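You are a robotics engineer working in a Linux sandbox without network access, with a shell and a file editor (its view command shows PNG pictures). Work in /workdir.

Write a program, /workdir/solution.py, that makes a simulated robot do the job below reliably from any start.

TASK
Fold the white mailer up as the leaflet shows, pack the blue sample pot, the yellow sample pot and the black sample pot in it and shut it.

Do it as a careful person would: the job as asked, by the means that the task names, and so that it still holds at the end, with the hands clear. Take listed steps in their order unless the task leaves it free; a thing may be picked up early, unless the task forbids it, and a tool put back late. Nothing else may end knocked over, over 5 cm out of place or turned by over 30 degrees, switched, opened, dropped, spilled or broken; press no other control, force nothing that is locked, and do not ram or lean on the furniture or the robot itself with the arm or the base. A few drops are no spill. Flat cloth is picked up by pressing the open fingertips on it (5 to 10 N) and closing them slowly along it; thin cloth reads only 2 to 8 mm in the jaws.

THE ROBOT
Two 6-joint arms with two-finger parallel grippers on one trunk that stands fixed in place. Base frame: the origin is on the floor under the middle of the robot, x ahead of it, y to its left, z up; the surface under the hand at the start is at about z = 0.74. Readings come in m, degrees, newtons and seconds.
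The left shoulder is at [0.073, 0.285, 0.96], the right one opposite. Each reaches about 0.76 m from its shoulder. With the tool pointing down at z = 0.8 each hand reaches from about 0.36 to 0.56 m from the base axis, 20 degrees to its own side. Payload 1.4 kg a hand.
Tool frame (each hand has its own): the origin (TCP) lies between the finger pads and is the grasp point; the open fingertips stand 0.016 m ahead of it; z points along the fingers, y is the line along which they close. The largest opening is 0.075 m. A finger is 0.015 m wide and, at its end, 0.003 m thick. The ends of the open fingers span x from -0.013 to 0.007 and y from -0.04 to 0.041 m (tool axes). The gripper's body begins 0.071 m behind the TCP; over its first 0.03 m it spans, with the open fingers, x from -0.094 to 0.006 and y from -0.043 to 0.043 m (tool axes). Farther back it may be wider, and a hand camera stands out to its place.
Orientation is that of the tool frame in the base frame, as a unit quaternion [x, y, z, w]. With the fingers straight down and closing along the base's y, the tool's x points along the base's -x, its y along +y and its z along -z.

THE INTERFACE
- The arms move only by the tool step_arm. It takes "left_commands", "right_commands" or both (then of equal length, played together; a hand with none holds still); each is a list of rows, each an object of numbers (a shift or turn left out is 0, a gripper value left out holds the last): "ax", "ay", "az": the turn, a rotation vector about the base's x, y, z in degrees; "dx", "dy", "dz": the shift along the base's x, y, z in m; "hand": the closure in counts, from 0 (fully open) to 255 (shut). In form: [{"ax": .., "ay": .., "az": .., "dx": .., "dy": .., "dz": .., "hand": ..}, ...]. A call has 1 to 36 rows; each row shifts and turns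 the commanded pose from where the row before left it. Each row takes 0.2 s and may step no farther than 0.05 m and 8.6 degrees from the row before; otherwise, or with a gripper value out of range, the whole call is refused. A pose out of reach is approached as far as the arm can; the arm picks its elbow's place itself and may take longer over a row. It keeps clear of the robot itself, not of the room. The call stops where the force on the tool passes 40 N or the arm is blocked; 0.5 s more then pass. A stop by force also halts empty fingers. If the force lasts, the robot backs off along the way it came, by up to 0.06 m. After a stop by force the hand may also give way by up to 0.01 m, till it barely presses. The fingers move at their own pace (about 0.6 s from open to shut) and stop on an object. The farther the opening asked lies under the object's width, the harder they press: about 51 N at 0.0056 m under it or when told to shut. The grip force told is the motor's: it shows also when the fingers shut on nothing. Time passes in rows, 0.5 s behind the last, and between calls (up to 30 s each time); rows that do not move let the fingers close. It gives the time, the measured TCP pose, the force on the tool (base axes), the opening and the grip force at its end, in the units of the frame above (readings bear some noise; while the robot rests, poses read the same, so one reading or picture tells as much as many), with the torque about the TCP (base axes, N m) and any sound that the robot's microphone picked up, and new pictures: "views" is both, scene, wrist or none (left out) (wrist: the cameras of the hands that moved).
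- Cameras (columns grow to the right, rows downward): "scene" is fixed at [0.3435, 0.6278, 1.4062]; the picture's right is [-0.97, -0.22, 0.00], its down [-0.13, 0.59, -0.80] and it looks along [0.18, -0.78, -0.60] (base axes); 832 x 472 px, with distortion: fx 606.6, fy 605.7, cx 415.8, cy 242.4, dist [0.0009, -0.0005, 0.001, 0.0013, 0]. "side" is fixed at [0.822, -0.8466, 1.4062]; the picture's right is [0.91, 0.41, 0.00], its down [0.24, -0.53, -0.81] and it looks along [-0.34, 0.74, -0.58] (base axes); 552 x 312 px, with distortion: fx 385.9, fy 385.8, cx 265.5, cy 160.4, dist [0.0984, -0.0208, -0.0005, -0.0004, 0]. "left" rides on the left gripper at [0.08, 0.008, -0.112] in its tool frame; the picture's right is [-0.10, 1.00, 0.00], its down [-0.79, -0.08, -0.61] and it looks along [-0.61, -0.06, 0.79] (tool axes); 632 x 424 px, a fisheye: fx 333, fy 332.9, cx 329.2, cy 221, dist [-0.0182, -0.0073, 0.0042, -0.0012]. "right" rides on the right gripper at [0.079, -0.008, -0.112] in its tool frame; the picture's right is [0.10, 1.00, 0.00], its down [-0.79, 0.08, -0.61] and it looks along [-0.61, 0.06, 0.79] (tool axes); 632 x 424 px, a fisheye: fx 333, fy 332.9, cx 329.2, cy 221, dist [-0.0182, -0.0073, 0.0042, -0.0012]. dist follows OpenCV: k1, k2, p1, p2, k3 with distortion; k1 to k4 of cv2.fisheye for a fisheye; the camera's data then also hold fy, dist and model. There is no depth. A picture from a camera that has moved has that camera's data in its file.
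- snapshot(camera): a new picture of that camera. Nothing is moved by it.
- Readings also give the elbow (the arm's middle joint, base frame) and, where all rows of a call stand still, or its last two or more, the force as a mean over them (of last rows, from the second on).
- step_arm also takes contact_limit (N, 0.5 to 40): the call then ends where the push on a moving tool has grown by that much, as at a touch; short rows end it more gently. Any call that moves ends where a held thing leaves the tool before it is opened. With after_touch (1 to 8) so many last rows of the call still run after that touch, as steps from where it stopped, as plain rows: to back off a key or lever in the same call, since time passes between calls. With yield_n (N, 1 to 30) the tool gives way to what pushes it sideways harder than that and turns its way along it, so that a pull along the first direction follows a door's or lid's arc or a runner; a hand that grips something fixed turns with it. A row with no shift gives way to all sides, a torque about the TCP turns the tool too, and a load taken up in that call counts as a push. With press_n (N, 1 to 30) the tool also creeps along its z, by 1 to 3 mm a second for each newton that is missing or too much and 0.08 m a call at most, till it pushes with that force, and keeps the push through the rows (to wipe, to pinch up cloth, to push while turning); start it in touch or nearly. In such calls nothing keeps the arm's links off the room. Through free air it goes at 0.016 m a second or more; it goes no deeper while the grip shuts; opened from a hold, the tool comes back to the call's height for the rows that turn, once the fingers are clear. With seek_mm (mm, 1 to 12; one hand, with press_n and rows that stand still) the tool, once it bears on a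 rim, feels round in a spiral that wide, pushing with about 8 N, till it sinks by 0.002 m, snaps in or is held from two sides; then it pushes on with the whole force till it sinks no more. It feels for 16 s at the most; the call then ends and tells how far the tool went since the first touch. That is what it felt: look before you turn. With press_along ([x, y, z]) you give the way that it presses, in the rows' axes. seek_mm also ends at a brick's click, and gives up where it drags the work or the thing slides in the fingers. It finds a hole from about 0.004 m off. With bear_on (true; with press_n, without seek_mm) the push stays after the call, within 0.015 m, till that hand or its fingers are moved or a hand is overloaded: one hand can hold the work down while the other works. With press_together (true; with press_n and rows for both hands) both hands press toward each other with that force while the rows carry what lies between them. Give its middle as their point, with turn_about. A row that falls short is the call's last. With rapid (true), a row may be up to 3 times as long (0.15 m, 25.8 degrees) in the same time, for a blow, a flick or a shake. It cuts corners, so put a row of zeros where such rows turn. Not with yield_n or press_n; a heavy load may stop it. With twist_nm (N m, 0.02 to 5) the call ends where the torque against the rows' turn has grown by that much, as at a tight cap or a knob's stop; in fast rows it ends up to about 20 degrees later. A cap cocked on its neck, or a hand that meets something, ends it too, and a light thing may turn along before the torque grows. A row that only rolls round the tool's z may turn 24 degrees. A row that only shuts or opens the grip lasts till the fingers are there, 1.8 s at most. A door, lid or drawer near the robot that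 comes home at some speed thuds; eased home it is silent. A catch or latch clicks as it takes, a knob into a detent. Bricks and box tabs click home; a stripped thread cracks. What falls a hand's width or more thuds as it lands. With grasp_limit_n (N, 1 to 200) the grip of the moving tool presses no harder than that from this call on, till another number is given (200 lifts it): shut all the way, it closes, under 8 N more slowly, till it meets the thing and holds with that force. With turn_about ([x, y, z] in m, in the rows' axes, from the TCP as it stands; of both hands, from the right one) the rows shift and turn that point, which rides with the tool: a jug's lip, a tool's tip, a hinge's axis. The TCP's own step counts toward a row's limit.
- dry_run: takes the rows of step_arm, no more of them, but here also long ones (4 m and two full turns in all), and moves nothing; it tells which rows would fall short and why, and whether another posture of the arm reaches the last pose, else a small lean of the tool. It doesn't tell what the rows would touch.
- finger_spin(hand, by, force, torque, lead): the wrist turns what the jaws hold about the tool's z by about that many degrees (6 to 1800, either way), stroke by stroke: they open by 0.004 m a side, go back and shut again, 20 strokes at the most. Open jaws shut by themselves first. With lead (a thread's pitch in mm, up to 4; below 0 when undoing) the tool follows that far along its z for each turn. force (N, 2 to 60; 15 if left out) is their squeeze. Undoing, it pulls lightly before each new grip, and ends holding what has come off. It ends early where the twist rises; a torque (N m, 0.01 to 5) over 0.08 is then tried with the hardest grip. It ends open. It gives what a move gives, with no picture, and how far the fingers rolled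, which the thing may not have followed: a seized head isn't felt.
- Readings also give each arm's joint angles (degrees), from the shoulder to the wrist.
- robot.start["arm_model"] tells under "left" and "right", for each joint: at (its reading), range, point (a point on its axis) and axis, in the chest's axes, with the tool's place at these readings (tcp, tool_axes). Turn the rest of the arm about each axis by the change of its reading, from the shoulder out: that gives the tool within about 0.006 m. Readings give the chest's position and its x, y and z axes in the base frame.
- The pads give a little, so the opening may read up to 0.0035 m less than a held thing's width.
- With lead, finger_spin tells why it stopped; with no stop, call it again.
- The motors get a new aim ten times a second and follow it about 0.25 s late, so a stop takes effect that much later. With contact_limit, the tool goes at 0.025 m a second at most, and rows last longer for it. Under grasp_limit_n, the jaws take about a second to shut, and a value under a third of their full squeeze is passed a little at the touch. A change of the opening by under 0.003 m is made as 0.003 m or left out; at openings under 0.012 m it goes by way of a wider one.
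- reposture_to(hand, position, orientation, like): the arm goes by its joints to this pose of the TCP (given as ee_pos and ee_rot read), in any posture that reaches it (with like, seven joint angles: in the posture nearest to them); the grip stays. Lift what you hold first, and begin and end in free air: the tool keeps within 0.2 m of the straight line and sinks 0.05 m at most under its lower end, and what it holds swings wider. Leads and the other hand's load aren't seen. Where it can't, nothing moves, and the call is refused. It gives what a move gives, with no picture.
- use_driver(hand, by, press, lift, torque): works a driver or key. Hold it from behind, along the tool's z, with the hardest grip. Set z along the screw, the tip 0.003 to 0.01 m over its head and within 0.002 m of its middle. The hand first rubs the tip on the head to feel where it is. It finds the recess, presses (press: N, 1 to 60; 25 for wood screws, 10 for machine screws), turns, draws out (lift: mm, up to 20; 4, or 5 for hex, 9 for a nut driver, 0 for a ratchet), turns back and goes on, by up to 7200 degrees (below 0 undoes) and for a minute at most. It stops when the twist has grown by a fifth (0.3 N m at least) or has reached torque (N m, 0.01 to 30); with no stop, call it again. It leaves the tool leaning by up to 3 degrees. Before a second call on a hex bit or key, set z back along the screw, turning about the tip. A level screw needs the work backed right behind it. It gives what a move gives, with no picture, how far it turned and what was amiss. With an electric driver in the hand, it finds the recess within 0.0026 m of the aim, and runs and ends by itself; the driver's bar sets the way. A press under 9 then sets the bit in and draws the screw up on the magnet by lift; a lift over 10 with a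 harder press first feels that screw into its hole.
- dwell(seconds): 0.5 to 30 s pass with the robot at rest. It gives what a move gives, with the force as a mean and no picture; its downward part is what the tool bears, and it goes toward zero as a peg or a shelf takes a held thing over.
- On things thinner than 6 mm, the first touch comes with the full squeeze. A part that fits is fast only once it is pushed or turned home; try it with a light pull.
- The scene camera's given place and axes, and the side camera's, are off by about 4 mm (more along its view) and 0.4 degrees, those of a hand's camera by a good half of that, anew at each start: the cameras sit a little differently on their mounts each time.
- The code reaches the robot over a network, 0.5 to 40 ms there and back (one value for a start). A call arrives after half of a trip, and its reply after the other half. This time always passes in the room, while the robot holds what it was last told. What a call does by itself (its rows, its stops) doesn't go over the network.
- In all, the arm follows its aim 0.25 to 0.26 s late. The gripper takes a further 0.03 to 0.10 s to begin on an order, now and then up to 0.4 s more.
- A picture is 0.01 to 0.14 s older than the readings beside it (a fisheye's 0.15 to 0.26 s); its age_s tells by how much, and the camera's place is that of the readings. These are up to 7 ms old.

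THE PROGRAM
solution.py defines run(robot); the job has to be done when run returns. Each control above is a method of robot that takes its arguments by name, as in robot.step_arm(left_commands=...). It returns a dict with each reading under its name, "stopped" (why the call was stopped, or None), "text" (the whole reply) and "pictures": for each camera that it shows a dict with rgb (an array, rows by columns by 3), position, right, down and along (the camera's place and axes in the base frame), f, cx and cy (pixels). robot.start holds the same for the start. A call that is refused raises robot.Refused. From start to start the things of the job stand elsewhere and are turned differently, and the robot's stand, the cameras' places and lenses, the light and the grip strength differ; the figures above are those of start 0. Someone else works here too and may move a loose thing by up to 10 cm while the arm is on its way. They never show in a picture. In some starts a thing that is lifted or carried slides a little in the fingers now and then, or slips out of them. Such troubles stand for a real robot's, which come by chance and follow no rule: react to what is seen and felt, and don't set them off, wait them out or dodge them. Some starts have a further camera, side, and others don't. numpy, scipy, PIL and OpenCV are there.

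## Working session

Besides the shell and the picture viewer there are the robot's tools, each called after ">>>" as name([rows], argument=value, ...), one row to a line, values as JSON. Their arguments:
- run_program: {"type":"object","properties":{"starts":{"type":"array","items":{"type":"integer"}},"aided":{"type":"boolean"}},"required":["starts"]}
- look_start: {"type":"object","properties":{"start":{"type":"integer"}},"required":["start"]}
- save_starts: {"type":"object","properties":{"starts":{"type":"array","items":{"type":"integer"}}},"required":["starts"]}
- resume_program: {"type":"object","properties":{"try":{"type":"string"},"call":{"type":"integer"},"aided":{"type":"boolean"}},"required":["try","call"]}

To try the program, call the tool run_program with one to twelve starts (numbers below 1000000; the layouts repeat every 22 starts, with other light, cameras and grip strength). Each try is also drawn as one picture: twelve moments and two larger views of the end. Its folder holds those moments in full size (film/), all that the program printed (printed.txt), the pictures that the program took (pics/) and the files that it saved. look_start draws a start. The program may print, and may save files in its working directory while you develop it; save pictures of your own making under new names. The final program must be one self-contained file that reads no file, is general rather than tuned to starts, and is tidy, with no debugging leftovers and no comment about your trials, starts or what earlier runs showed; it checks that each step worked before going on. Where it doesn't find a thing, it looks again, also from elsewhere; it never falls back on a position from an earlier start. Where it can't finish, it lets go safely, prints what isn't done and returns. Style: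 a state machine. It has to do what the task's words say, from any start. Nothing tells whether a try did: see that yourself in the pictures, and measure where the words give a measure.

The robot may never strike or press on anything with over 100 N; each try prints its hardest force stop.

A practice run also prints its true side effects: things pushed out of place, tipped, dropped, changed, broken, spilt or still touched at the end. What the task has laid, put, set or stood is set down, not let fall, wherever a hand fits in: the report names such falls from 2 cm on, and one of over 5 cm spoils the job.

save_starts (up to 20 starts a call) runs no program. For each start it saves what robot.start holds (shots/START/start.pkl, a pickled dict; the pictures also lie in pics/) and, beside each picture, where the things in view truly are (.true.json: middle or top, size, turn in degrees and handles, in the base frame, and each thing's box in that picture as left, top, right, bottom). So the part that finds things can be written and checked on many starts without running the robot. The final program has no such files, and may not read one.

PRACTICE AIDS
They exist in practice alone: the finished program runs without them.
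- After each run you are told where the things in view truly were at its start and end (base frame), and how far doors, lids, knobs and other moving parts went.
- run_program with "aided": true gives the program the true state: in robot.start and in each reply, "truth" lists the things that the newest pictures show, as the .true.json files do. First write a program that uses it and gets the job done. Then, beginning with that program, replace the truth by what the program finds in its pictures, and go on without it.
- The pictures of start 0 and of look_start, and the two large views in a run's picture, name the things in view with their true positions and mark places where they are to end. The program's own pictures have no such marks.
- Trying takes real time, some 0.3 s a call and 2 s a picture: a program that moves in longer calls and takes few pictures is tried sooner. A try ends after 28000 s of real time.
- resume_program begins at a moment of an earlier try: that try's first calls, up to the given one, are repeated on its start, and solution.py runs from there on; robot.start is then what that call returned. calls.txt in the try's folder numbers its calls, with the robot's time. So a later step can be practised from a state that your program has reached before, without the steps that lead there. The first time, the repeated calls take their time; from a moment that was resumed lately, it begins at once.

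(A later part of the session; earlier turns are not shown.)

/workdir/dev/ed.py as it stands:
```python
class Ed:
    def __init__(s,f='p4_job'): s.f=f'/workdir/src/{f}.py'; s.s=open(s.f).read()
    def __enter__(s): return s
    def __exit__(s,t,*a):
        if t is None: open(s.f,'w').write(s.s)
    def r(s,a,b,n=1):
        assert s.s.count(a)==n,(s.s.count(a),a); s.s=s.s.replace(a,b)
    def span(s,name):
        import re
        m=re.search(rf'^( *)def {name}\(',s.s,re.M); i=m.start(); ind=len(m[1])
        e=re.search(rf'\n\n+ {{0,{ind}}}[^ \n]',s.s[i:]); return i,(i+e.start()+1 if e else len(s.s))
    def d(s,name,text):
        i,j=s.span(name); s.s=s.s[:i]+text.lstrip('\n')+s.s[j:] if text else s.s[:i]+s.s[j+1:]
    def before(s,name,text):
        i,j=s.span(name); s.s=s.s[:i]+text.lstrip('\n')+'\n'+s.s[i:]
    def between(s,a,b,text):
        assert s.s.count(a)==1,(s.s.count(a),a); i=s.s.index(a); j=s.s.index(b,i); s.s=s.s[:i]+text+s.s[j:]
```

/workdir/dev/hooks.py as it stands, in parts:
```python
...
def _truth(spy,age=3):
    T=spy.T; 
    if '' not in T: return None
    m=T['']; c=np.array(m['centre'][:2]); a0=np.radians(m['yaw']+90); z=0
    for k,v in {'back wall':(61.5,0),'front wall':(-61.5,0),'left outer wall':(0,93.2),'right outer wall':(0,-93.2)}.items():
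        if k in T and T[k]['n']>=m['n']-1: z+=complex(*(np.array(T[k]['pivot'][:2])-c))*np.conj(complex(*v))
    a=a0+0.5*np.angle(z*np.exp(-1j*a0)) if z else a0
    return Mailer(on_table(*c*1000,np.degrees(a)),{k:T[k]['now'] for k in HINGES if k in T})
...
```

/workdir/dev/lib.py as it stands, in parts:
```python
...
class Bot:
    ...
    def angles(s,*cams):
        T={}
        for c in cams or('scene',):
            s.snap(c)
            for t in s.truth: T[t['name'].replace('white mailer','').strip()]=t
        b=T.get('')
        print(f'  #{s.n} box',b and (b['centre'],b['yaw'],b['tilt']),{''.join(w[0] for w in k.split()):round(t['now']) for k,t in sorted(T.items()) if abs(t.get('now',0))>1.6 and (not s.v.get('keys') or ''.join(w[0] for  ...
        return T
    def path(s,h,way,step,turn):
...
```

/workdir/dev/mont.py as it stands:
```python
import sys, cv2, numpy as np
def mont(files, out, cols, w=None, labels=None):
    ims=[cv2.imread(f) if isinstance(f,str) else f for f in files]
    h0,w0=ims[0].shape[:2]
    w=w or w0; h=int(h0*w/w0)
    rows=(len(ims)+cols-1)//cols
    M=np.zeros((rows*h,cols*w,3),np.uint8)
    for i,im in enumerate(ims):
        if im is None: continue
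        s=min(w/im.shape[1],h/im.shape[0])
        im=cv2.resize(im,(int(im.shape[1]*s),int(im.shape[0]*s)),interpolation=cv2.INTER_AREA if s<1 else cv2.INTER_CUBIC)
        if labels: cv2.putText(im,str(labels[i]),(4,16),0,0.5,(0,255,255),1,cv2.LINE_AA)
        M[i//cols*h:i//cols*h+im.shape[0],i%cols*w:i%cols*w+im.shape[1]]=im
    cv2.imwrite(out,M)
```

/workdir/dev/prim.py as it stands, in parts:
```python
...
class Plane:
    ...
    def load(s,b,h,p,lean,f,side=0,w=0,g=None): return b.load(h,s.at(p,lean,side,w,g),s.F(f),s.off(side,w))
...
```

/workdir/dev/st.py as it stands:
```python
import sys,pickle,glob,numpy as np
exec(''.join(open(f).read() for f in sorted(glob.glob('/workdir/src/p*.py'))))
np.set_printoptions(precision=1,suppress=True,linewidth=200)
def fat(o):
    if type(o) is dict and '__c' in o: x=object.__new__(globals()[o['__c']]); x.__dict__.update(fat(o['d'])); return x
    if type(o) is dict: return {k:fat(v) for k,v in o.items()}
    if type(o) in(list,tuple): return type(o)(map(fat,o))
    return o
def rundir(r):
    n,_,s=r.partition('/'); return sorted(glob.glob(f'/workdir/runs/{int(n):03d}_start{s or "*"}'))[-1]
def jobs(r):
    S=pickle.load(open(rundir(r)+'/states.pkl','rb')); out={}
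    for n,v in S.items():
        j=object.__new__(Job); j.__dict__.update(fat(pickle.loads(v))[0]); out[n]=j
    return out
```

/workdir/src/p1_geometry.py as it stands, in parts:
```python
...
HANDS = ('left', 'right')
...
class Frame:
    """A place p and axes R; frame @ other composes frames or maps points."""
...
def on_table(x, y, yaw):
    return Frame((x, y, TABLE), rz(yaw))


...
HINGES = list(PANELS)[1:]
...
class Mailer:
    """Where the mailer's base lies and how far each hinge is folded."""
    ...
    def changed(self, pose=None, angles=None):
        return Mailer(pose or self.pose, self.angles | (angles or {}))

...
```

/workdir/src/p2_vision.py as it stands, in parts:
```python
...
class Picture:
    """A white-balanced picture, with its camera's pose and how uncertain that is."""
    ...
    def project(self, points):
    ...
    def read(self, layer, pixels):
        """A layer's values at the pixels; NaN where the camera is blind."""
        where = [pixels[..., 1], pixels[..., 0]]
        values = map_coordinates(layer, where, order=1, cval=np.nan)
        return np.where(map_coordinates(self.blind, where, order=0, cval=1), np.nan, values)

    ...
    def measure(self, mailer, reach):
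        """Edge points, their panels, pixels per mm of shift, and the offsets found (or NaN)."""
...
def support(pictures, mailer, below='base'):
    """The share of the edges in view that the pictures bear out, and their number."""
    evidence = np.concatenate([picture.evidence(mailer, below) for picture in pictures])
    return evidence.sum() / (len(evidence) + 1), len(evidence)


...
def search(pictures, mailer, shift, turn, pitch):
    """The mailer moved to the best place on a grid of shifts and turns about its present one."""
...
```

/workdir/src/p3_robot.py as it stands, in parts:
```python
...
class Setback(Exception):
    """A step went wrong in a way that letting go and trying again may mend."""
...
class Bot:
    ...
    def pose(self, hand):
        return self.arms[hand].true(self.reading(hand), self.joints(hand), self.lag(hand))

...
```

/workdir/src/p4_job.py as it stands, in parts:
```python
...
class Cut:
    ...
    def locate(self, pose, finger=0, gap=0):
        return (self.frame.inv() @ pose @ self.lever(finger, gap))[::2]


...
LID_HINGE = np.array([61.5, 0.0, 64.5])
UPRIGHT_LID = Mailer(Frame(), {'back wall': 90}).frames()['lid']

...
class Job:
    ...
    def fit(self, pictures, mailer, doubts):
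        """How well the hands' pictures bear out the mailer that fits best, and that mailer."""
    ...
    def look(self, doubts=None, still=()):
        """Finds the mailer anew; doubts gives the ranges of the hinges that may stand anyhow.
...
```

```bash
cd /workdir && for d in runs/100_start* runs/101_start* runs/099_start* runs/098_start*; do [ -f $d/log.txt ] || continue; n=$(grep -n '== roll_side' $d/log.txt | head -1 | cut -d: -f1); [ -z "$n" ] && continue; echo "$d $(sed -n "$((n-1))p" $d/log.txt | cut -c4-75) | $(sed -n "$((n+1)),$((n+4))p" $d/log.txt | grep -E 'look' | cut -c8-120)"; done
```

```text
runs/100_start53 #352 l(42 94 28) o(-8 43 -0.6) e(48 -28 44) F(-4 -0 16) w2.0 | look (392 -4 -3) moved(-0 -4 -3) sup 0.76 err[-1.9  0.1  0. ] lbe 93/82 row 38/36
runs/100_start54 #338 r(30 -90 20) o(10 41 0.6) e(41 24 42) F(-4 -1 16) w1.9 | look (391 -5 6) moved(-1 -5 6) sup 0.69 err[ 2.5  0.3 -0.3] low 44/44 rfe 90/84
runs/100_start55 #331 l(42 87 29) o(-10 43 -0.2) e(48 -27 46) F(-3 1 15) w2.1 | look (390 11 -8) moved(-2 11 -8) sup 0.78 err[ 0.2 -0.3  0.3] row 42/42
runs/100_start57 #353 l(62 85 32) o(-11 43 -0.3) e(50 -30 46) F(-3 0 14) w2.1 | look (389 4 -6) moved(-3 4 -6) sup 0.81 err[-0.6 -1.4 -0.4] lfe 95/88 row 41/42
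runs/100_start58 #347 r(42 -88 30) o(10 43 0.3) e(45 25 47) F(-4 -1 15) w2.0 | look (389 -9 7) moved(-3 -9 7) sup 0.68 err[-0.6 -0.3  0.2] low 43/43
runs/100_start59 #397 l(44 83 32) o(-9 44 0.2) e(52 -27 49) F(-2 1 15) w2.0 | look (389 12 -11) moved(-3 12 -11) sup 0.81 err[ 1.5  0.6 -0.2] row 45/44
runs/100_start60 #306 l(41 89 28) o(-10 43 -0.0) e(47 -25 46) F(-4 2 17) w2.1 | look (388 10 -7) moved(-4 10 -7) sup 0.84 err[-0.6 -0.4 -0. ] lfe 93/88 row 44/44
runs/100_start61 #372 l(44 85 28) o(-10 43 -0.0) e(47 -28 45) F(-2 0 16) w2.1 | look (388 9 -9) moved(-4 9 -9) sup 0.76 err[ 1.7  2.7 -0.2] row 42/43
runs/100_start63 #362 l(41 86 29) o(-9 43 -0.3) e(48 -27 49) F(-4 -0 15) w2.2 | look (390 7 -8) moved(-2 7 -8) sup 0.81 err[0.2 1.8 0.2] row 45/44
runs/100_start64 #352 l(37 92 29) o(-10 42 0.2) e(45 -24 43) F(-3 1 14) w2.0 | look (389 10 -7) moved(-3 10 -7) sup 0.74 err[-0.3 -3.4 -0. ] row 42/43
runs/100_start65 #307 l(51 88 30) o(-10 43 -0.3) e(48 -27 47) F(-4 0 16) w2.1 | look (382 9 -10) moved(-10 9 -10) sup 0.80 err[-0.6  0.1 -0.3] row 44/44
runs/099_start61 ume ('092_start61', 376) 0.0 | look (388 13 -8) moved(-4 13 -8) sup 0.74 err[1.1 2.4 0.1] rfe 86/0 rbe 92/0 row 42/0 rwt 21/0
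```

```bash
cd /workdir && ls dev; grep -n "o(" dev/hook*.py | head; grep -n "splay\|goal = \[\], \|on_table(392" runs/100_start55/solution.py runs/102_start69/solution.py 2>/dev/null; ls runs/100_start55
```

```text
__pycache__
avg_004_start2.npy
avg_004_start2.png
avg_004_start24.npy
avg_004_start24.png
box.py
cal.py
cal2.py
cal3.py
cal4.py
dry.py
ed.py
fake.py
fake2.py
fit.py
geo.py
hooks.py
j.sh
leaf.png
lg.sh
lib.py
lib_old.py
m1.png
m2.png
mk.py
mont.py
mv.py
ov.sh
pa.py
pb.py
plan.py
plan2.py
plot.py
prim.py
reach.py
rect.png
rm.py
scan.py
shape.py
st.py
stiff.py
sv.py
t.py
t1.py
t2.py
t3.py
t4.py
tab.py
tl.py
tm.py
top.py
tv.py
tv2.py
tv3.py
v.py
8:def _o(P):
30:    def deco(g):
43:    print(f'   #{s.robot.n}',*[f'{h[0]}{_f(B.inv()@s.pose(h)@TIP)} o{_o(B.inv()@s.pose(h))} e{_f(B.R.T@(s.reading(h).p-s.commands[h].p))} F{_f(B.R.T@s.state[h+"_ft_force"])} w{s.width(h):.1f}'+(f' g{s.state[h+"_finger_force"]:.0f}' if j.state=='latch_side' else '') for h in rows],*(['!']+extra if extra else []))
124:        except (Stuck,robot.Refused) as e: print('STUCK',job.state,e); job.let_go()
runs/100_start55/solution.py:1550:        def ear(hand, angle, pitch, opening=None, back=0, press=0, splay=0, step=None):
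runs/100_start55/solution.py:1552:            corner = box @ Frame((61.5, 90 * SIDE[hand], 0), rz(-splay * SIDE[hand]))
runs/100_start55/solution.py:1571:        path, goal = [], on_table(392, 0, 0)
runs/100_start55/solution.py:1572:        # The ear ends splayed, which leaves room for the other wrist.
runs/100_start55/solution.py:1573:        for share, press, splay in ((0.25, 3, 0), (0.5, 4, 2), (0.75, 6, 6), (1, 10, 10)):
runs/100_start55/solution.py:1575:            path.append(ear(holder, angle, min(angle - 47, 42), press=press, splay=splay))
runs/102_start69/solution.py:1561:        def ear(hand, angle, pitch, opening=None, back=0, press=0, splay=0, step=None):
runs/102_start69/solution.py:1563:            corner = box @ Frame((61.5, 90 * SIDE[hand], 0), rz(-splay * SIDE[hand]))
runs/102_start69/solution.py:1583:        path, goal = [], on_table(392, 0, 0)
runs/102_start69/solution.py:1584:        # The ear ends splayed, which leaves room for the other wrist.
runs/102_start69/solution.py:1585:        for share, press, splay in ((0.25, 3, 0), (0.5, 4, 2), (0.75, 6, 6), (1, 10, 10)):
runs/102_start69/solution.py:1587:            path.append(ear(holder, angle, min(angle - 47, 42), press=press, splay=splay))
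calls.txt
film
film.png
log.txt
pics
printed.txt
shots2.pkl
solution.py
states.pkl
```

```bash
cd /workdir && diff runs/100_start55/solution.py runs/102_start69/solution.py | cut -c1-140 | head -120; sed -n 36,44p dev/hooks.py | cut -c1-260
```

```text
752a753,758
>     def check_in(self, hands):
>         """Anchors those hands in free air that rest far from their commanded poses."""
>         for hand in hands:
>             if np.linalg.norm(self.reading(hand).p - self.commands[hand].p) > 12:
>                 self.anchor(hand)
> 
995a1002
>         self.bot.check_in(hands)
1033a1041
>             self.bot.check_in([*free, *still])
1078c1086
<                         pose = self.bot.pose(hand)
---
>                         self.carrying, pose = None, self.bot.pose(hand)
1081d1088
<                     self.carrying = None if hand == self.carrying else self.carrying
1086a1094
>                     self.bot.anchor(hand)
1088,1089c1096,1097
<                 except Setback:
<                     self.carrying = None if hand == self.carrying else self.carrying
---
>                 except Setback as setback:
>                     print(f'letting go: {setback}')
1115,1117c1123,1125
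<         def grasp(back, height, opening=None, step=None):
<             return way(WORLD, (*(place - polar(heading, back)), height), tool(heading, pitch),
<                        opening, step=step, lever=GRASP)
---
>         def grasp(height, back=0, steeper=0, opening=None, step=None):
>             return way(WORLD, (*(place - polar(heading, back)), height),
>                        tool(heading, pitch - steeper), opening, step=step, lever=GRASP)
1121c1129,1132
<             self.bot.move(hand, grasp(20, 85, OPEN), *[PAUSE] * 5, squeeze=FULL)
---
>             # A pitched hand has its camera low, so it looks from higher up.
>             height, steeper = 85 + 2 * max(pitch - 25, 0), max(pitch - 39, 0)
>             self.bot.move(hand, grasp(height, 20 + 3 * steeper, steeper, OPEN), *[PAUSE] * 5,
>                           squeeze=FULL)
1128c1139
<         self.bot.move(hand, grasp(0, 55), grasp(0, CAP, step=12))
---
>         self.bot.move(hand, grasp(55), grasp(CAP, step=12))
1330,1331c1341,1342
<     def workplace(self, y):
<         return on_table(min(380, self.table.far - 315), y, 0)
---
>     def workplace(self, y, x=380):
>         return on_table(min(x, self.table.far - 315), y, 0)
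1533,1534c1544,1545
<         holder, last = OTHER[self.hand], self.hand != self.first
<         goal = self.workplace(0 if last else 90 * SIDE[holder])
---
>         holder, m, last = OTHER[self.hand], -SIDE[self.hand], self.hand != self.first
>         goal = self.workplace(15 * m, 370) if last else self.workplace(90 * m)
1556c1567,1568
<             self.bot.move(hand, ear(hand, angle, pitch, 35, 80), ear(hand, angle, pitch, step=15))
---
>             self.bot.move(hand, ear(hand, angle, pitch + 9, 35, 80),
>                           ear(hand, angle, pitch, step=15))
    _D['shots'].append(dict(n=s.robot.n,cam=cam,state=j.state,lens=dict(p.lens,rgb=cv2.imencode('.jpg',p.lens['rgb'],[1,96,cv2.IMWRITE_JPEG_SAMPLING_FACTOR,cv2.IMWRITE_JPEG_SAMPLING_FACTOR_444])[1]),pose=(p.pose.p,p.pose.R),pivot=p.pivot,spread=p.spread,obstac
    return p
@_w(Bot,'send')
def _(old,s,rows,sq):
    old(s,rows,sq); j=_D['job']
    extra=[l[:(260 if 'reach' in l else 70)].replace('out of reach, approached as far as the arm can','SHORT') for l in s.state['text'].split('\n') if l and not l.startswith(('stops so far','time_s','left_','right_','chest','left joints','right joints'))]
    B=(j.box if j.mailer else WORLD)
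    print(f'   #{s.robot.n}',*[f'{h[0]}{_f(B.inv()@s.pose(h)@TIP)} o{_o(B.inv()@s.pose(h))} e{_f(B.R.T@(s.reading(h).p-s.commands[h].p))} F{_f(B.R.T@s.state[h+"_ft_force"])} w{s.width(h):.1f}'+(f' g{s.state[h+"_finger_force"]:.0f}' if j.state=='latch_side' els
    if j.state in WATCH and not _D.get('in'):
```

```bash
cd /workdir && cat > dev/t5.py <<'EOF'
import sys,time
exec(open('/workdir/dev/st.py').read())
import pickle
def shots(r): return pickle.load(open(rundir(r)+'/shots2.pkl','rb'))
def pic(s):
    L=dict(s['lens'],rgb=cv2.imdecode(s['lens']['rgb'],1)); return Picture(L,Frame(*s['pose']),s['pivot'],s['spread'],s['obstacles'])
def ml(t): return t and Mailer(Frame(t[0],t[1]),t[2])
def ab(n): return ''.join(w[0] for w in n.split())
def desc(m,t=None):
    s=f'({m.pose.p[0]:.0f} {m.pose.p[1]:.0f} {m.pose.yaw:.0f}) '
    return s+' '.join(f'{ab(n)} {m.angles[n]:.0f}'+(f'/{t.angles[n]:.0f}' if t else '') for n in HINGES if (abs(m.angles[n]-t.angles[n])>6 if t else abs(m.angles[n])>3))
EOF
cat > /tmp/a.py <<'EOF'
exec(open('/workdir/dev/t5.py').read())
S=shots('102/69')
for s in S:
    if 375<=s['n']<=377 or 395<=s['n']<=397:
        print(s['n'],s['cam'],s['state']); print('  model',desc(ml(s['model']))); print('  true ',desc(ml(s['true'])))
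EOF
python3 /tmp/a.py
```

```text
375 left raise_back_wall
  model (370 -7 6) fw 87 bw 81 lfe 84 lbe 90 low 44 lwt 50 liw 62 rfe 87 rbe 87 row 37 rwt 20
  true  (369 -36 12) fw 70 bw 62 lfe 88 lbe 90 low 56 lwt 20 liw 57 rfe 87 rbe 90 row 36 rwt 19
376 right raise_back_wall
  model (370 -7 6) fw 87 bw 81 lfe 84 lbe 90 low 44 lwt 50 liw 62 rfe 87 rbe 87 row 37 rwt 20
  true  (369 -36 12) fw 70 bw 62 lfe 88 lbe 90 low 56 lwt 20 liw 57 rfe 87 rbe 90 row 36 rwt 19
377 scene raise_back_wall
  model (370 -7 6) fw 87 bw 81 lfe 84 lbe 90 low 44 lwt 50 liw 62 rfe 87 rbe 87 row 37 rwt 20
  true  (369 -36 12) fw 70 bw 62 lfe 88 lbe 90 low 56 lwt 20 liw 57 rfe 87 rbe 90 row 36 rwt 19
395 left raise_back_wall
  model (370 -7 6) fw 87 bw 81 lfe 84 lbe 90 low 44 lwt 50 liw 62 rfe 87 rbe 87 row 37 rwt 20
  true  (369 -36 12) fw 70 bw 62 lfe 88 lbe 90 low 56 lwt 20 liw 57 rfe 87 rbe 90 row 36 rwt 19
396 right raise_back_wall
  model (370 -7 6) fw 87 bw 81 lfe 84 lbe 90 low 44 lwt 50 liw 62 rfe 87 rbe 87 row 37 rwt 20
  true  (369 -36 12) fw 70 bw 62 lfe 88 lbe 90 low 56 lwt 20 liw 57 rfe 87 rbe 90 row 36 rwt 19
397 scene raise_back_wall
  model (370 -7 6) fw 87 bw 81 lfe 84 lbe 90 low 44 lwt 50 liw 62 rfe 87 rbe 87 row 37 rwt 20
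  true  (369 -36 12) fw 70 bw 62 lfe 88 lbe 90 low 56 lwt 20 liw 57 rfe 87 rbe 90 row 36 rwt 19
```

```bash
cd /workdir && cat > /tmp/a.py <<'EOF'
exec(open('/workdir/dev/t5.py').read())
def test(r,ns,doubts,higher=0):
    S=[s for s in shots(r) if s['n'] in ns]
    J=jobs(r); j=J[max(n for n in J if n<ns[0])]
    pics=[pic(s) for s in S]; exp=ml(S[0]['model']); exp=exp.changed(on_table(*exp.pose.p[:2],exp.pose.yaw)); T=ml(S[0]['true'])
    print(r,ns,j.holding,'true',desc(T).split(')')[0],'true support',support(pics[:2],T))
    t=time.time(); sh,m=j.fit(pics[:2],exp,doubts); print(f'  plain {sh:.2f}',desc(m,T),f'{time.time()-t:.1f}s')
    if len(pics)<3: return
    t=time.time(); moved=search(pics,exp,120+2*higher,30+2*higher,10); print('  search',desc(moved,T).split(')')[0],f'{time.time()-t:.1f}s')
    sh,m=j.fit(pics,moved,doubts); print(f'  moved {sh:.2f}',desc(m,T))
    wide={n:(max(a-39,0),a+39) for n,a in exp.angles.items() if a>5 and n not in j.fast}|doubts
    t=time.time(); sh,m=j.fit(pics,moved,wide); print(f'  wide  {sh:.2f}',desc(m,T),f'{time.time()-t:.1f}s')
test('102/69',[336,337,338],{'back wall':(45,95),'left outer wall':(20,90)})
test('102/69',[375,376,377],{'back wall':(0,90)})
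test('102/69',[379,380,381],{'back wall':(0,90)},40)
test('102/69',[383,384,385],{'back wall':(0,90)},80)
test('102/67',[323,324],{'back wall':(0,90)})
EOF
python3 /tmp/a.py
```

```text
102/69 [336, 337, 338] {'right'} true (372 -18 7 true support (np.float64(0.3219850255554241), 481)
  plain 0.77 (367 -9 6)  0.4s
  search (392 -80 10 1.1s
  moved 0.35 (374 -66 8) bw 93/62 low 57/44 row 51/36
  wide  0.46 (375 -59 9) bw 54/62 lfe 79/88 lbe 51/88 lwt 6/19 rfe 47/87 rbe 62/86 row 85/36 rwt 48/19 1.5s
102/69 [375, 376, 377] set() true (369 -36 12 true support (np.float64(0.28921617248189996), 702)
  plain 0.39 (372 -23 9) fw 86/70 bw 29/62 low 44/56 lwt 54/20 liw 64/57 rfe 95/87 0.3s
  search (380 -47 16 0.9s
  moved 0.33 (380 -39 13) fw 87/70 bw 29/62 lwt 48/20 row 44/36
  wide  0.39 (378 -42 13) fw 58/70 bw 28/62 lfe 48/88 lbe 51/90 low 47/56 lwt 44/20 rfe 126/87 rbe 82/90 row 47/36 1.9s
102/69 [379, 380, 381] set() true (369 -36 12 true support (np.float64(0.3071554987448731), 738)
  plain 0.42 (371 -15 7) fw 86/70 bw 29/62 low 42/56 lwt 50/20 0.3s
  search (420 3 95 9.4s
  moved 0.24 (415 2 103) fw 89/70 bw 48/62 lwt 49/20
  wide  0.36 (420 4 102) fw 121/70 bw 55/62 lfe 69/88 lbe 113/90 low 43/56 lwt 33/20 liw 23/57 rfe 120/87 rbe 126/90 row 75/36 rwt 39/19 1.9s
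102/69 [383, 384, 385] set() true (369 -36 12 true support (np.float64(0.3339308324436983), 748)
  plain 0.44 (371 -17 8) fw 87/70 bw 30/62 low 45/56 lwt 51/20 liw 63/57 0.3s
  search (370 -37 -170 28.0s
  moved 0.42 (378 -38 -170) fw 89/70 bw 81/62 low 40/56 lwt 50/20Traceback (most recent call last):
  File "/tmp/a.py", line 16, in <module>
    test('102/69',[383,384,385],{'back wall':(0,90)},80)
    ~~~~^^^^^^^^^^^^^^^^^^^^^^^^^^^^^^^^^^^^^^^^^^^^^^^^
  File "/tmp/a.py", line 12, in test
    t=time.time(); sh,m=j.fit(pics,moved,wide); print(f'  wide  {sh:.2f}',desc(m,T),f'{time.time()-t:.1f}s')
                        ~~~~~^^^^^^^^^^^^^^^^^
  File "<string>", line 1025, in fit
  File "<string>", line 411, in scan
  File "<string>", line 409, in score
  File "<string>", line 409, in <genexpr>
  File "<string>", line 352, in evidence
  File "<string>", line 312, in profiles
  File "<string>", line 247, in edges
    return _nx.concatenate(arrs, 0, dtype=dtype, casting=casting)
           ~~~~~~~~~~~~~~~^^^^^^^^^^^^^^^^^^^^^^^^^^^^^^^^^^^^^^^
ValueError: need at least one array to concatenate
```

```bash
cd /workdir && cat >> dev/t5.py <<'EOF'
sys.path.insert(0,'/workdir/dev')
from mont import mont
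def overlay(p,m,reach=2):
    im=p.lens['rgb'][...,::-1].copy()
    P,pan,g,f=p.measure(m,reach)
    for q,x in zip(p.project(P),f): cv2.circle(im,tuple((q*16).astype(int)),16,(0,255,0) if abs(x)<1.5 else (0,0,255),-1,cv2.LINE_AA,4)
    return im
def load(r,ns):
    S=[s for s in shots(r) if s['n'] in ns]
    J=jobs(r); j=J[max(n for n in J if n<ns[0])]
    exp=ml(S[0]['model']); exp=exp.changed(on_table(*exp.pose.p[:2],exp.pose.yaw))
    return j,[pic(s) for s in S],exp,ml(S[0]['true'])
EOF
cat > /tmp/a.py <<'EOF'
exec(open('/workdir/dev/t5.py').read())
j,pics,exp,T=load('102/69',[375,376,377])
sh,m=j.fit(pics[:2],exp,{'back wall':(0,90)}); print(sh,desc(m))
mont([overlay(p,m) for p in pics[:2]],'/workdir/dev/m1.png',2,900,['l','r'])
EOF
python3 /tmp/a.py
```

```text
0.39434842197528064 (372 -23 9) fw 86 bw 29 lfe 84 lbe 90 low 44 lwt 54 liw 64 rfe 95 rbe 95 row 34 rwt 24
```

View /workdir/dev/m1.png

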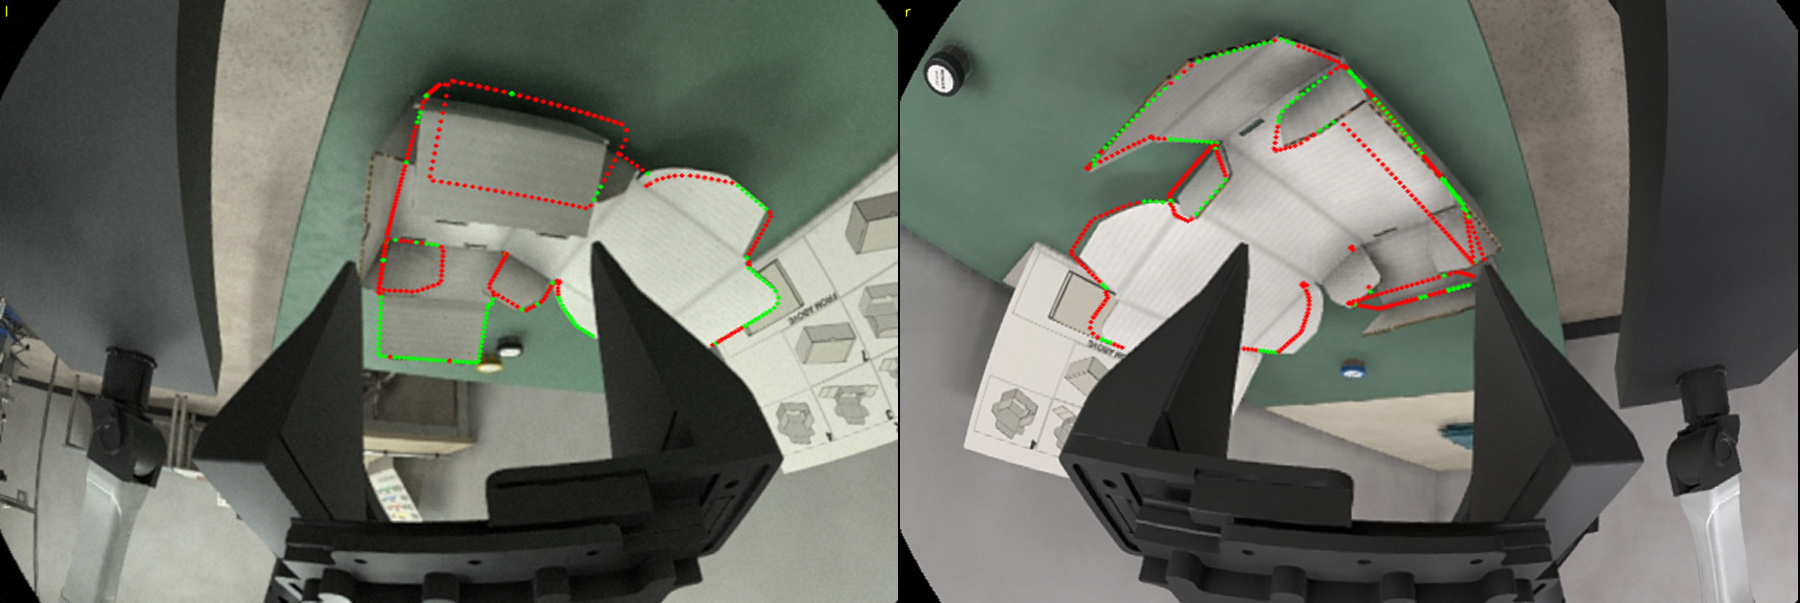

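```bash
cd /workdir && cat > /tmp/a.py <<'EOF'
exec(open('/workdir/dev/t5.py').read())
def test(r,ns,doubts):
    j,pics,exp,T=load(r,ns)
    sh,m=j.fit(pics[:2],exp,doubts); print(r,ns,f'plain {sh:.2f}',desc(m))
    for k in range(3):
        wide={n:(max(a-39,0),a+39) for n,a in m.angles.items() if a>5 and n not in j.fast and 'ear' not in n}|doubts
        t=time.time(); sh,m=j.fit(pics[:2],m,wide); print(f'  wide  {sh:.2f}',desc(m),f'{time.time()-t:.1f}s')
test('102/69',[375,376,377],{'back wall':(0,90)})
test('102/69',[379,380,381],{'back wall':(0,90)})
test('102/69',[383,384,385],{'back wall':(0,90)})
test('102/67',[323,324],{'back wall':(0,90)})
test('102/84',[338,339],{'back wall':(0,90)})
EOF
python3 /tmp/a.py
```

```text
102/69 [375, 376, 377] plain 0.39 (372 -23 9) fw 86 bw 29 lfe 84 lbe 90 low 44 lwt 54 liw 64 rfe 95 rbe 95 row 34 rwt 24
  wide  0.77 (364 -24 11) fw 71 bw 31 lfe 84 lbe 90 low 58 lwt 16 liw 60 rfe 88 rbe 91 row 37 rwt 19 0.8s
  wide  0.77 (364 -25 11) fw 71 bw 31 lfe 90 lbe 90 low 58 lwt 16 liw 60 rfe 87 rbe 91 row 37 rwt 19 0.8s
  wide  0.77 (364 -25 11) fw 71 bw 31 lfe 90 lbe 90 low 58 lwt 17 liw 60 rfe 87 rbe 91 row 37 rwt 19 0.8s
102/69 [379, 380, 381] plain 0.42 (371 -15 7) fw 86 bw 29 lfe 84 lbe 90 low 42 lwt 50 liw 62 rfe 85 rbe 87 row 42 rwt 23
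  wide  0.78 (365 -25 11) fw 71 bw 31 lfe 84 lbe 90 low 58 lwt 14 liw 62 rfe 88 rbe 91 row 37 rwt 19 0.9s
  wide  0.78 (365 -25 11) fw 71 bw 31 lfe 88 lbe 90 low 58 lwt 18 liw 57 rfe 88 rbe 91 row 37 rwt 19 0.8s
  wide  0.78 (365 -25 11) fw 71 bw 31 lfe 90 lbe 90 low 57 lwt 23 liw 53 rfe 88 rbe 91 row 37 rwt 19 0.9s
102/69 [383, 384, 385] plain 0.44 (371 -17 8) fw 87 bw 30 lfe 84 lbe 90 low 45 lwt 51 liw 63 rfe 87 rbe 89 row 38 rwt 23
  wide  0.79 (365 -24 11) fw 71 bw 31 lfe 84 lbe 90 low 58 lwt 14 liw 61 rfe 88 rbe 91 row 37 rwt 19 0.9s
  wide  0.79 (365 -25 11) fw 71 bw 31 lfe 88 lbe 90 low 57 lwt 19 liw 57 rfe 88 rbe 91 row 37 rwt 19 0.8s
  wide  0.79 (365 -25 11) fw 71 bw 31 lfe 90 lbe 90 low 57 lwt 21 liw 55 rfe 88 rbe 91 row 37 rwt 19 0.9s
102/67 [323, 324] plain 0.64 (392 -3 -6) fw 85 bw 86 lfe 88 lbe 87 low 38 lwt 19 rfe 87 rbe 90 row 48 rwt 53 riw 65
  wide  0.79 (392 -2 -6) fw 86 bw 85 lfe 89 lbe 87 low 38 lwt 19 rfe 87 rbe 90 row 89 rwt 78 riw 98 0.9s
  wide  0.78 (392 -2 -6) fw 86 bw 85 lfe 89 lbe 87 low 38 lwt 19 rfe 87 rbe 90 row 90 rwt 82 riw 108 0.9s
  wide  0.78 (392 -2 -6) fw 86 bw 85 lfe 89 lbe 87 low 38 lwt 19 rfe 87 rbe 90 row 90 rwt 85 riw 105 0.9s
102/84 [338, 339] plain 0.65 (391 6 6) fw 86 bw 85 lfe 84 lbe 91 low 48 lwt 53 liw 64 rfe 88 rbe 85 row 37 rwt 16
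  wide  0.72 (391 5 6) fw 86 bw 85 lfe 84 lbe 91 low 89 lwt 76 liw 73 rfe 88 rbe 86 row 37 rwt 17 1.0s
  wide  0.71 (391 5 7) fw 86 bw 85 lfe 84 lbe 91 low 88 lwt 66 liw 87 rfe 89 rbe 86 row 37 rwt 17 0.9s
  wide  0.70 (391 5 7) fw 86 bw 85 lfe 84 lbe 91 low 89 lwt 61 liw 97 rfe 89 rbe 86 row 37 rwt 17 0.9s
```

```bash
cd /workdir && cat > /tmp/e.py <<'EOF'
import sys; sys.path.insert(0,'dev')
from ed import Ed
with Ed('p4_job') as e:
    e.r("""        expected = self.mailer.changed(self.box)
        for higher""","""        expected, doubts = self.mailer.changed(self.box), doubts or {}
        for higher""")
    e.r("self.fit(pictures, expected, doubts or {})","self.fit(pictures, expected, doubts)")
    e.r("""self.fit(more, moved, doubts or {}),
                                    key=lambda fit: fit[0])
            if share > 0.52:
""","""self.fit(more, moved, doubts),
                                    key=lambda fit: fit[0])
            least = 0.52
            if share < least:
                # Walls that were let go half folded may have sprung anywhere.
                walls = {name: (max(angle - 39, 0), angle + 39)
                         for name, angle in mailer.angles.items()
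                         if 'wall' in name and angle > 5 and name not in self.fast}
                least, (share, mailer) = 0.62, self.fit(pictures, mailer, walls | doubts)
            if share > least:
""")
    e.r("""((0.25, 3, 0), (0.5, 4, 2), (0.75, 6, 6), (1, 10, 10))""","""((0.25, 3, 0), (0.5, 4, 0), (0.75, 6, 3), (1, 10, 5))""")
    e.r("""        self.look({hand + ' outer wall': (20, 90)})
        self.bot.clicks = 0
""","""        self.look({'back wall': (90 if self.latched else 45, 93), hand + ' outer wall': (20, 90)})
        if self.angle('back wall') < 78:
            raise Setback('the back wall is not upright')
        self.bot.clicks = 0
""")
EOF
python3 /tmp/e.py; cat > /tmp/a.py <<'EOF'
exec(open('/workdir/dev/t5.py').read())
import multiprocessing as mp
def one(d):
    r=d.split('/')[-1].replace('_start','/')
    try: S=shots(r)
    except Exception: return ''
    out=[]
    for i,s in enumerate(S):
        if s['state']=='roll_side' and s['cam']=='left' and S[i+1]['cam']=='right':
            ns=[s['n'],S[i+1]['n']]
            j,pics,exp,T=load(r,ns)
            if not j.holding: continue
            h=j.hand
            a=j.fit(pics,exp,{h+' outer wall':(20,90)}); b=j.fit(pics,exp,{'back wall':(90 if j.latched else 45,93),h+' outer wall':(20,90)})
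            out.append(f"{r} {ns[0]} L{len(j.latched)} {a[0]:.2f}->{b[0]:.2f} bw {a[1].angles['back wall']:.0f}->{b[1].angles['back wall']:.0f}/{T.angles['back wall']:.0f} d{np.linalg.norm(a[1].pose.p-b[1].pose.p):.1f}")
    return ' | '.join(out)
with mp.Pool(6) as p:
    for l in p.map(one,sorted(glob.glob('/workdir/runs/10[02]_start*'))): print(l)
EOF
time python3 /tmp/a.py
```

```text
100/53 354 L0 0.76->0.76 bw 89->89/88 d0.0
100/54 340 L0 0.69->0.67 bw 90->90/88 d0.6
100/55 333 L0 0.78->0.78 bw 90->90/89 d0.0

100/57 355 L0 0.81->0.80 bw 91->91/90 d0.0
100/58 349 L0 0.69->0.69 bw 91->91/89 d0.0
100/59 399 L0 0.80->0.80 bw 92->91/90 d0.0
100/60 308 L0 0.84->0.84 bw 91->91/89 d0.0
100/61 374 L0 0.76->0.76 bw 91->91/90 d0.0
100/63 364 L0 0.82->0.81 bw 92->92/90 d0.2
100/64 354 L0 0.74->0.74 bw 89->89/88 d0.0
100/65 309 L0 0.80->0.80 bw 90->90/89 d0.0
102/56 369 L0 0.73->0.73 bw 88->88/87 d0.0
102/66 305 L0 0.69->0.69 bw 89->89/88 d0.0
102/67 304 L0 0.77->0.77 bw 89->89/88 d0.0 | 102/67 330 L0 0.73->0.73 bw 91->91/89 d0.1
102/68 367 L0 0.71->0.71 bw 88->88/88 d0.0
102/69 336 L0 0.51->0.77 bw 88->62/62 d3.4
102/70 313 L0 0.55->0.55 bw 90->91/88 d0.3
102/71 322 L0 0.60->0.59 bw 90->90/88 d0.4
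102/72 324 L0 0.78->0.79 bw 89->89/88 d0.1
102/73 366 L0 0.64->0.64 bw 90->90/88 d0.0
102/74 353 L0 0.71->0.71 bw 89->89/88 d0.0
102/75 303 L0 0.81->0.81 bw 85->85/84 d0.0
102/84 318 L0 0.76->0.76 bw 90->90/88 d0.0 | 102/84 345 L0 0.69->0.69 bw 91->91/89 d0.5
real	0m13.082s
user	0m24.199s
sys	0m0.764s
```

```bash
cd /workdir && cat > /tmp/e.py <<'EOF'
import sys; sys.path.insert(0,'dev')
from ed import Ed
with Ed('p4_job') as e:
    e.r("""        expected, doubts = self.mailer.changed(self.box), doubts or {}
""","""        expected = self.mailer.changed(self.box)
        doubts = {name: ends for name, ends in (doubts or {}).items() if name not in self.fast}
""")
    e.r("""        self.look({'back wall': (90 if self.latched else 45, 93), hand + ' outer wall': (20, 90)})
""","""        self.look({'back wall': (45, 93)} | {side + ' outer wall': (20, 90) for side in HANDS})
""")
    e.r("""                              for z, gap in ((24, 40), (7, 38))], step=6)
""","""                              for z, gap in ((24, 40), (7, 38))], step=6)
        if cut.locate(self.bot.pose(hand))[1] > 35:
            raise Setback('the inner wall does not go down')
""")
EOF
python3 /tmp/e.py; for d in runs/10[02]_start*; do grep -B2 '== latch_side' $d/log.txt | grep -E 'w3[5-9]\.|w4[01]\.' | sed -E 's/.*[lr]\(-?[0-9]+ -?[0-9]+ (-?[0-9]+)\) o.*/\1/' | tr '\n' ' '; done
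```

```text
1 10 7 9 8 4 4 51 10 11 11 4 
```

```bash
cd /workdir && python3 dev/mk.py -w shut_lid -c scene -k l,tf,lW,rW && python3 -m py_compile solution.py && cat dev/mk.py | head -40
```

```text
#!/usr/bin/env python3
"mk.py [-r run:call] [-s stop,states] [-w watch,states] [-c cams] [-k keys] [-p patch.py] | final"
import argparse,glob
a=argparse.ArgumentParser(); a.add_argument('final',nargs='?')
for k in 'rswckp': a.add_argument('-'+k,default='')
a.add_argument('-o',action='store_true'); a=a.parse_args(); s=''.join(open(f).read() for f in sorted(glob.glob('/workdir/src/p*.py')))
if not a.final:
    L=lambda x:[v for v in x.split(',') if v]; r=None
    if a.r: r=[(sorted(glob.glob(f'/workdir/runs/{int(n.split("/")[0]):03d}_start{(n+"/*").split("/")[1]}'))[-1].split('/')[-1],int(c)) for n,c in (x.split(':') for x in L(a.r))]; print(r)
    s+=f'\nRESUME={r}; ORACLE={a.o}; STOP={L(a.s)}; WATCH={L(a.w)}; WATCHCAM={L(a.c or "side")}; KEYS={L(a.k)}\n'+(open(a.p).read() if a.p else '')+open('/workdir/dev/hooks.py').read()
open('/workdir/solution.py','w').write(s)
```

>>> run_program(starts=[69,76,77,78,79,80,81,82,83,85,86,87], aided=true)

```text
start 69: the program ran to its end; ended at 890 s after 500 calls; force stops 0; side effects: none; picture: runs/103_start69/film.png
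truly, at the start (base frame, m): white mailer middle [0.448, -0.006, 0.741], turned -110.0 degrees; blue sample pot middle [0.449, 0.297, 0.752], turned 18.0 degrees; white mailer inside top [0.452, -0.007, 0.743], turned -110.0 degrees; yellow sample pot middle [0.303, -0.274, 0.752], turned -103.0 degrees; black sample pot middle [0.512, -0.209, 0.752], turned 41.0 degrees; white mailer right wall top middle [0.393, -0.156, 0.741], turned to 0.0 degrees (shut 90.0, open 0.0); white mailer right inner wall middle [0.381, -0.188, 0.741], turned to 0.0 degrees (shut 90.0, open 0.0); white mailer right outer wall middle [0.405, -0.123, 0.741], turned to 0.0 degrees (shut 90.0, open 0.0); white mailer front wall middle [0.361, 0.026, 0.741], turned to 0.0 degrees (shut 90.0, open 0.0); white mailer right front ear middle [0.322, -0.085, 0.741], turned to -0.0 degrees (shut 90.0, open 0.0); white mailer left front ear middle [0.403, 0.136, 0.741], turned to -0.0 degrees (shut 90.0, open 0.0); white mailer right back ear middle [0.494, -0.148, 0.741], turned to 0.0 degrees (shut 90.0, open 0.0); white mailer left outer wall middle [0.491, 0.111, 0.741], turned to 0.0 degrees (shut 90.0, open 0.0); white mailer left wall top middle [0.503, 0.144, 0.741], turned to 0.0 degrees (shut 90.0, open 0.0); white mailer left inner wall middle [0.515, 0.176, 0.741], turned to 0.0 degrees (shut 90.0, open 0.0); white mailer back wall middle [0.536, -0.038, 0.741], turned to -0.0 degrees (shut 90.0, open 0.0)
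truly, at the end (base frame, m): white mailer middle [0.453, 0.037, 0.741], turned -80.0 degrees; blue sample pot middle [0.462, 0.066, 0.755], turned 26.0 degrees; white mailer inside top [0.457, 0.038, 0.743], turned -80.0 degrees; yellow sample pot middle [0.476, 0.011, 0.755], turned -103.0 degrees; black sample pot middle [0.431, 0.03, 0.755], turned 38.0 degrees; white mailer left wall top middle [0.438, 0.126, 0.805], turned to 80.0 degrees (shut 90.0, open 0.0); white mailer left front ear middle [0.404, 0.12, 0.772], turned to 89.5 degrees (shut 90.0, open 0.0); white mailer left outer wall middle [0.437, 0.129, 0.773], turned to 89.6 degrees (shut 90.0, open 0.0); white mailer left inner wall middle [0.439, 0.122, 0.775], turned to 99.3 degrees (shut 90.0, open 0.0); white mailer left lid wing middle [0.44, 0.113, 0.779], turned to 103.2 degrees (shut 90.0, open 0.0); white mailer left back ear middle [0.471, 0.131, 0.771], turned to 89.6 degrees (shut 90.0, open 0.0); white mailer lid middle [0.453, 0.037, 0.802], turned to 91.0 degrees (shut 90.0, open 0.0); white mailer right front ear middle [0.434, -0.058, 0.772], turned to 89.5 degrees (shut 90.0, open 0.0); white mailer front wall middle [0.392, 0.027, 0.773], turned to 89.2 degrees (shut 90.0, open 0.0); white mailer tuck flap middle [0.395, 0.027, 0.772], turned to 88.6 degrees (shut 90.0, open 0.0); white mailer right wall top middle [0.468, -0.052, 0.805], turned to 79.8 degrees (shut 90.0, open 0.0)
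truly, parts that move: white mailer right wall top turns from 90 (shut) to 0 (open) degrees: 0 at the start, -0.1 to 98.1 on the way, 79.8 at the end; white mailer right inner wall turns from 90 (shut) to 0 (open) degrees: 0 at the start, -0.1 to 105.2 on the way, 99.4 at the end; white mailer right outer wall turns from 90 (shut) to 0 (open) degrees: 0 at the start, 0 to 90.4 on the way, 89.6 at the end; white mailer front wall turns from 90 (shut) to 0 (open) degrees: 0 at the start, 0 to 145.1 on the way, 89.2 at the end; white mailer right front ear turns from 90 (shut) to 0 (open) degrees: -0 at the start, -19.8 to 149.3 on the way, 89.5 at the end; white mailer left front ear turns from 90 (shut) to 0 (open) degrees: -0 at the start, -19.8 to 149.4 on the way, 89.5 at the end; white mailer right back ear turns from 90 (shut) to 0 (open) degrees: 0 at the start, 0 to 153.6 on the way, 89.6 at the end; white mailer left outer wall turns from 90 (shut) to 0 (open) degrees: 0 at the start, 0 to 90.4 on the way, 89.6 at the end
DONE #500 t=890 real=1282 end

start 76: the program ran to its end; ended at 880 s after 479 calls; force stops 0; side effects: none; picture: runs/103_start76/film.png
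truly, at the start (base frame, m): white mailer middle [0.412, -0.077, 0.741], turned -106.0 degrees; blue sample pot middle [0.348, 0.216, 0.752], turned -41.0 degrees; white mailer inside top [0.416, -0.078, 0.743], turned -106.0 degrees; yellow sample pot middle [0.345, -0.417, 0.752], turned -160.0 degrees; black sample pot middle [0.464, -0.329, 0.752], turned -159.0 degrees; white mailer right inner wall middle [0.357, -0.263, 0.741], turned to 0.0 degrees (shut 90.0, open 0.0); white mailer front wall middle [0.323, -0.051, 0.741], turned to 0.0 degrees (shut 90.0, open 0.0); white mailer left front ear middle [0.357, 0.062, 0.741], turned to -0.0 degrees (shut 90.0, open 0.0); white mailer right wall top middle [0.367, -0.23, 0.741], turned to 0.0 degrees (shut 90.0, open 0.0); white mailer right outer wall middle [0.377, -0.197, 0.741], turned to 0.0 degrees (shut 90.0, open 0.0); white mailer right front ear middle [0.291, -0.164, 0.741], turned to -0.0 degrees (shut 90.0, open 0.0); white mailer left outer wall middle [0.447, 0.043, 0.741], turned to 0.0 degrees (shut 90.0, open 0.0); white mailer right back ear middle [0.467, -0.215, 0.741], turned to 0.0 degrees (shut 90.0, open 0.0); white mailer left wall top middle [0.457, 0.077, 0.741], turned to 0.0 degrees (shut 90.0, open 0.0); white mailer left inner wall middle [0.466, 0.109, 0.741], turned to 0.0 degrees (shut 90.0, open 0.0); white mailer back wall middle [0.501, -0.103, 0.741], turned to -0.0 degrees (shut 90.0, open 0.0)
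truly, at the end (base frame, m): white mailer middle [0.441, 0.055, 0.741], turned -80.0 degrees; blue sample pot middle [0.453, 0.089, 0.755], turned -14.0 degrees; white mailer inside top [0.445, 0.056, 0.743], turned -80.0 degrees; yellow sample pot middle [0.462, 0.029, 0.755], turned -129.0 degrees; black sample pot middle [0.416, 0.05, 0.755], turned -143.0 degrees; white mailer left wall top middle [0.426, 0.144, 0.805], turned to 81.0 degrees (shut 90.0, open 0.0); white mailer left front ear middle [0.392, 0.138, 0.772], turned to 89.5 degrees (shut 90.0, open 0.0); white mailer left outer wall middle [0.425, 0.147, 0.773], turned to 89.6 degrees (shut 90.0, open 0.0); white mailer left inner wall middle [0.427, 0.14, 0.775], turned to 98.3 degrees (shut 90.0, open 0.0); white mailer left lid wing middle [0.428, 0.131, 0.779], turned to 103.2 degrees (shut 90.0, open 0.0); white mailer left back ear middle [0.459, 0.15, 0.771], turned to 89.6 degrees (shut 90.0, open 0.0); white mailer lid middle [0.442, 0.055, 0.802], turned to 91.0 degrees (shut 90.0, open 0.0); white mailer front wall middle [0.38, 0.044, 0.773], turned to 89.2 degrees (shut 90.0, open 0.0); white mailer tuck flap middle [0.383, 0.045, 0.772], turned to 88.6 degrees (shut 90.0, open 0.0); white mailer right front ear middle [0.423, -0.04, 0.772], turned to 89.5 degrees (shut 90.0, open 0.0); white mailer right wall top middle [0.457, -0.034, 0.805], turned to 80.3 degrees (shut 90.0, open 0.0)
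truly, parts that move: white mailer right inner wall turns from 90 (shut) to 0 (open) degrees: 0 at the start, -0.2 to 110.1 on the way, 99 at the end; white mailer front wall turns from 90 (shut) to 0 (open) degrees: 0 at the start, 0 to 148.1 on the way, 89.2 at the end; white mailer left front ear turns from 90 (shut) to 0 (open) degrees: -0 at the start, -27.8 to 150.2 on the way, 89.5 at the end; white mailer right wall top turns from 90 (shut) to 0 (open) degrees: 0 at the start, -0.2 to 98.1 on the way, 80.3 at the end; white mailer right outer wall turns from 90 (shut) to 0 (open) degrees: 0 at the start, -0.3 to 90.4 on the way, 89.6 at the end; white mailer right front ear turns from 90 (shut) to 0 (open) degrees: -0 at the start, -27.8 to 148 on the way, 89.5 at the end; white mailer left outer wall turns from 90 (shut) to 0 (open) degrees: 0 at the start, 0 to 90.4 on the way, 89.6 at the end; white mailer right back ear turns from 90 (shut) to 0 (open) degrees: 0 at the start, 0 to 153.5 on the way, 89.6 at the end
DONE #479 t=880 real=1312 end

start 77: the program ran to its end; ended at 822 s after 457 calls; force stops 0; side effects: none; picture: runs/103_start77/film.png
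truly, at the start (base frame, m): white mailer middle [0.419, -0.021, 0.741], turned 11.0 degrees; blue sample pot middle [0.412, 0.362, 0.752], turned -56.0 degrees; white mailer inside top [0.418, -0.017, 0.743], turned 11.0 degrees; yellow sample pot middle [0.439, -0.28, 0.752], turned 80.0 degrees; black sample pot middle [0.346, -0.315, 0.752], turned -11.0 degrees; white mailer left front ear middle [0.322, -0.134, 0.741], turned to -0.0 degrees (shut 90.0, open 0.0); white mailer front wall middle [0.437, -0.112, 0.741], turned to 0.0 degrees (shut 90.0, open 0.0); white mailer left back ear middle [0.286, 0.046, 0.741], turned to 0.0 degrees (shut 90.0, open 0.0); white mailer left lid wing middle [0.279, 0.14, 0.741], turned to 0.0 degrees (shut 90.0, open 0.0); white mailer left outer wall middle [0.296, -0.045, 0.741], turned to 0.0 degrees (shut 90.0, open 0.0); white mailer left wall top middle [0.262, -0.052, 0.741], turned to 0.0 degrees (shut 90.0, open 0.0); white mailer left inner wall middle [0.229, -0.059, 0.741], turned to 0.0 degrees (shut 90.0, open 0.0); white mailer back wall middle [0.401, 0.07, 0.741], turned to -0.0 degrees (shut 90.0, open 0.0); white mailer lid middle [0.383, 0.16, 0.741], turned to -0.0 degrees (shut 90.0, open 0.0); white mailer right front ear middle [0.552, -0.088, 0.741], turned to -0.0 degrees (shut 90.0, open 0.0); white mailer tuck flap middle [0.366, 0.246, 0.741], turned to -0.0 degrees (shut 90.0, open 0.0)
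truly, at the end (base frame, m): white mailer middle [0.445, 0.046, 0.741], turned -80.0 degrees; blue sample pot middle [0.464, 0.077, 0.755], turned -57.0 degrees; white mailer inside top [0.449, 0.047, 0.743], turned -80.0 degrees; yellow sample pot middle [0.473, 0.024, 0.755], turned 85.0 degrees; black sample pot middle [0.421, 0.044, 0.755], turned 6.0 degrees; white mailer left wall top middle [0.43, 0.135, 0.805], turned to 81.4 degrees (shut 90.0, open 0.0); white mailer left front ear middle [0.396, 0.13, 0.772], turned to 89.5 degrees (shut 90.0, open 0.0); white mailer left outer wall middle [0.429, 0.139, 0.773], turned to 89.6 degrees (shut 90.0, open 0.0); white mailer left inner wall middle [0.43, 0.132, 0.775], turned to 97.9 degrees (shut 90.0, open 0.0); white mailer left lid wing middle [0.432, 0.122, 0.779], turned to 103.2 degrees (shut 90.0, open 0.0); white mailer left back ear middle [0.463, 0.141, 0.771], turned to 89.6 degrees (shut 90.0, open 0.0); white mailer lid middle [0.445, 0.046, 0.802], turned to 91.0 degrees (shut 90.0, open 0.0); white mailer front wall middle [0.384, 0.036, 0.773], turned to 89.2 degrees (shut 90.0, open 0.0); white mailer tuck flap middle [0.387, 0.037, 0.772], turned to 88.6 degrees (shut 90.0, open 0.0); white mailer right front ear middle [0.426, -0.048, 0.772], turned to 89.5 degrees (shut 90.0, open 0.0); white mailer right wall top middle [0.46, -0.043, 0.805], turned to 80.7 degrees (shut 90.0, open 0.0)
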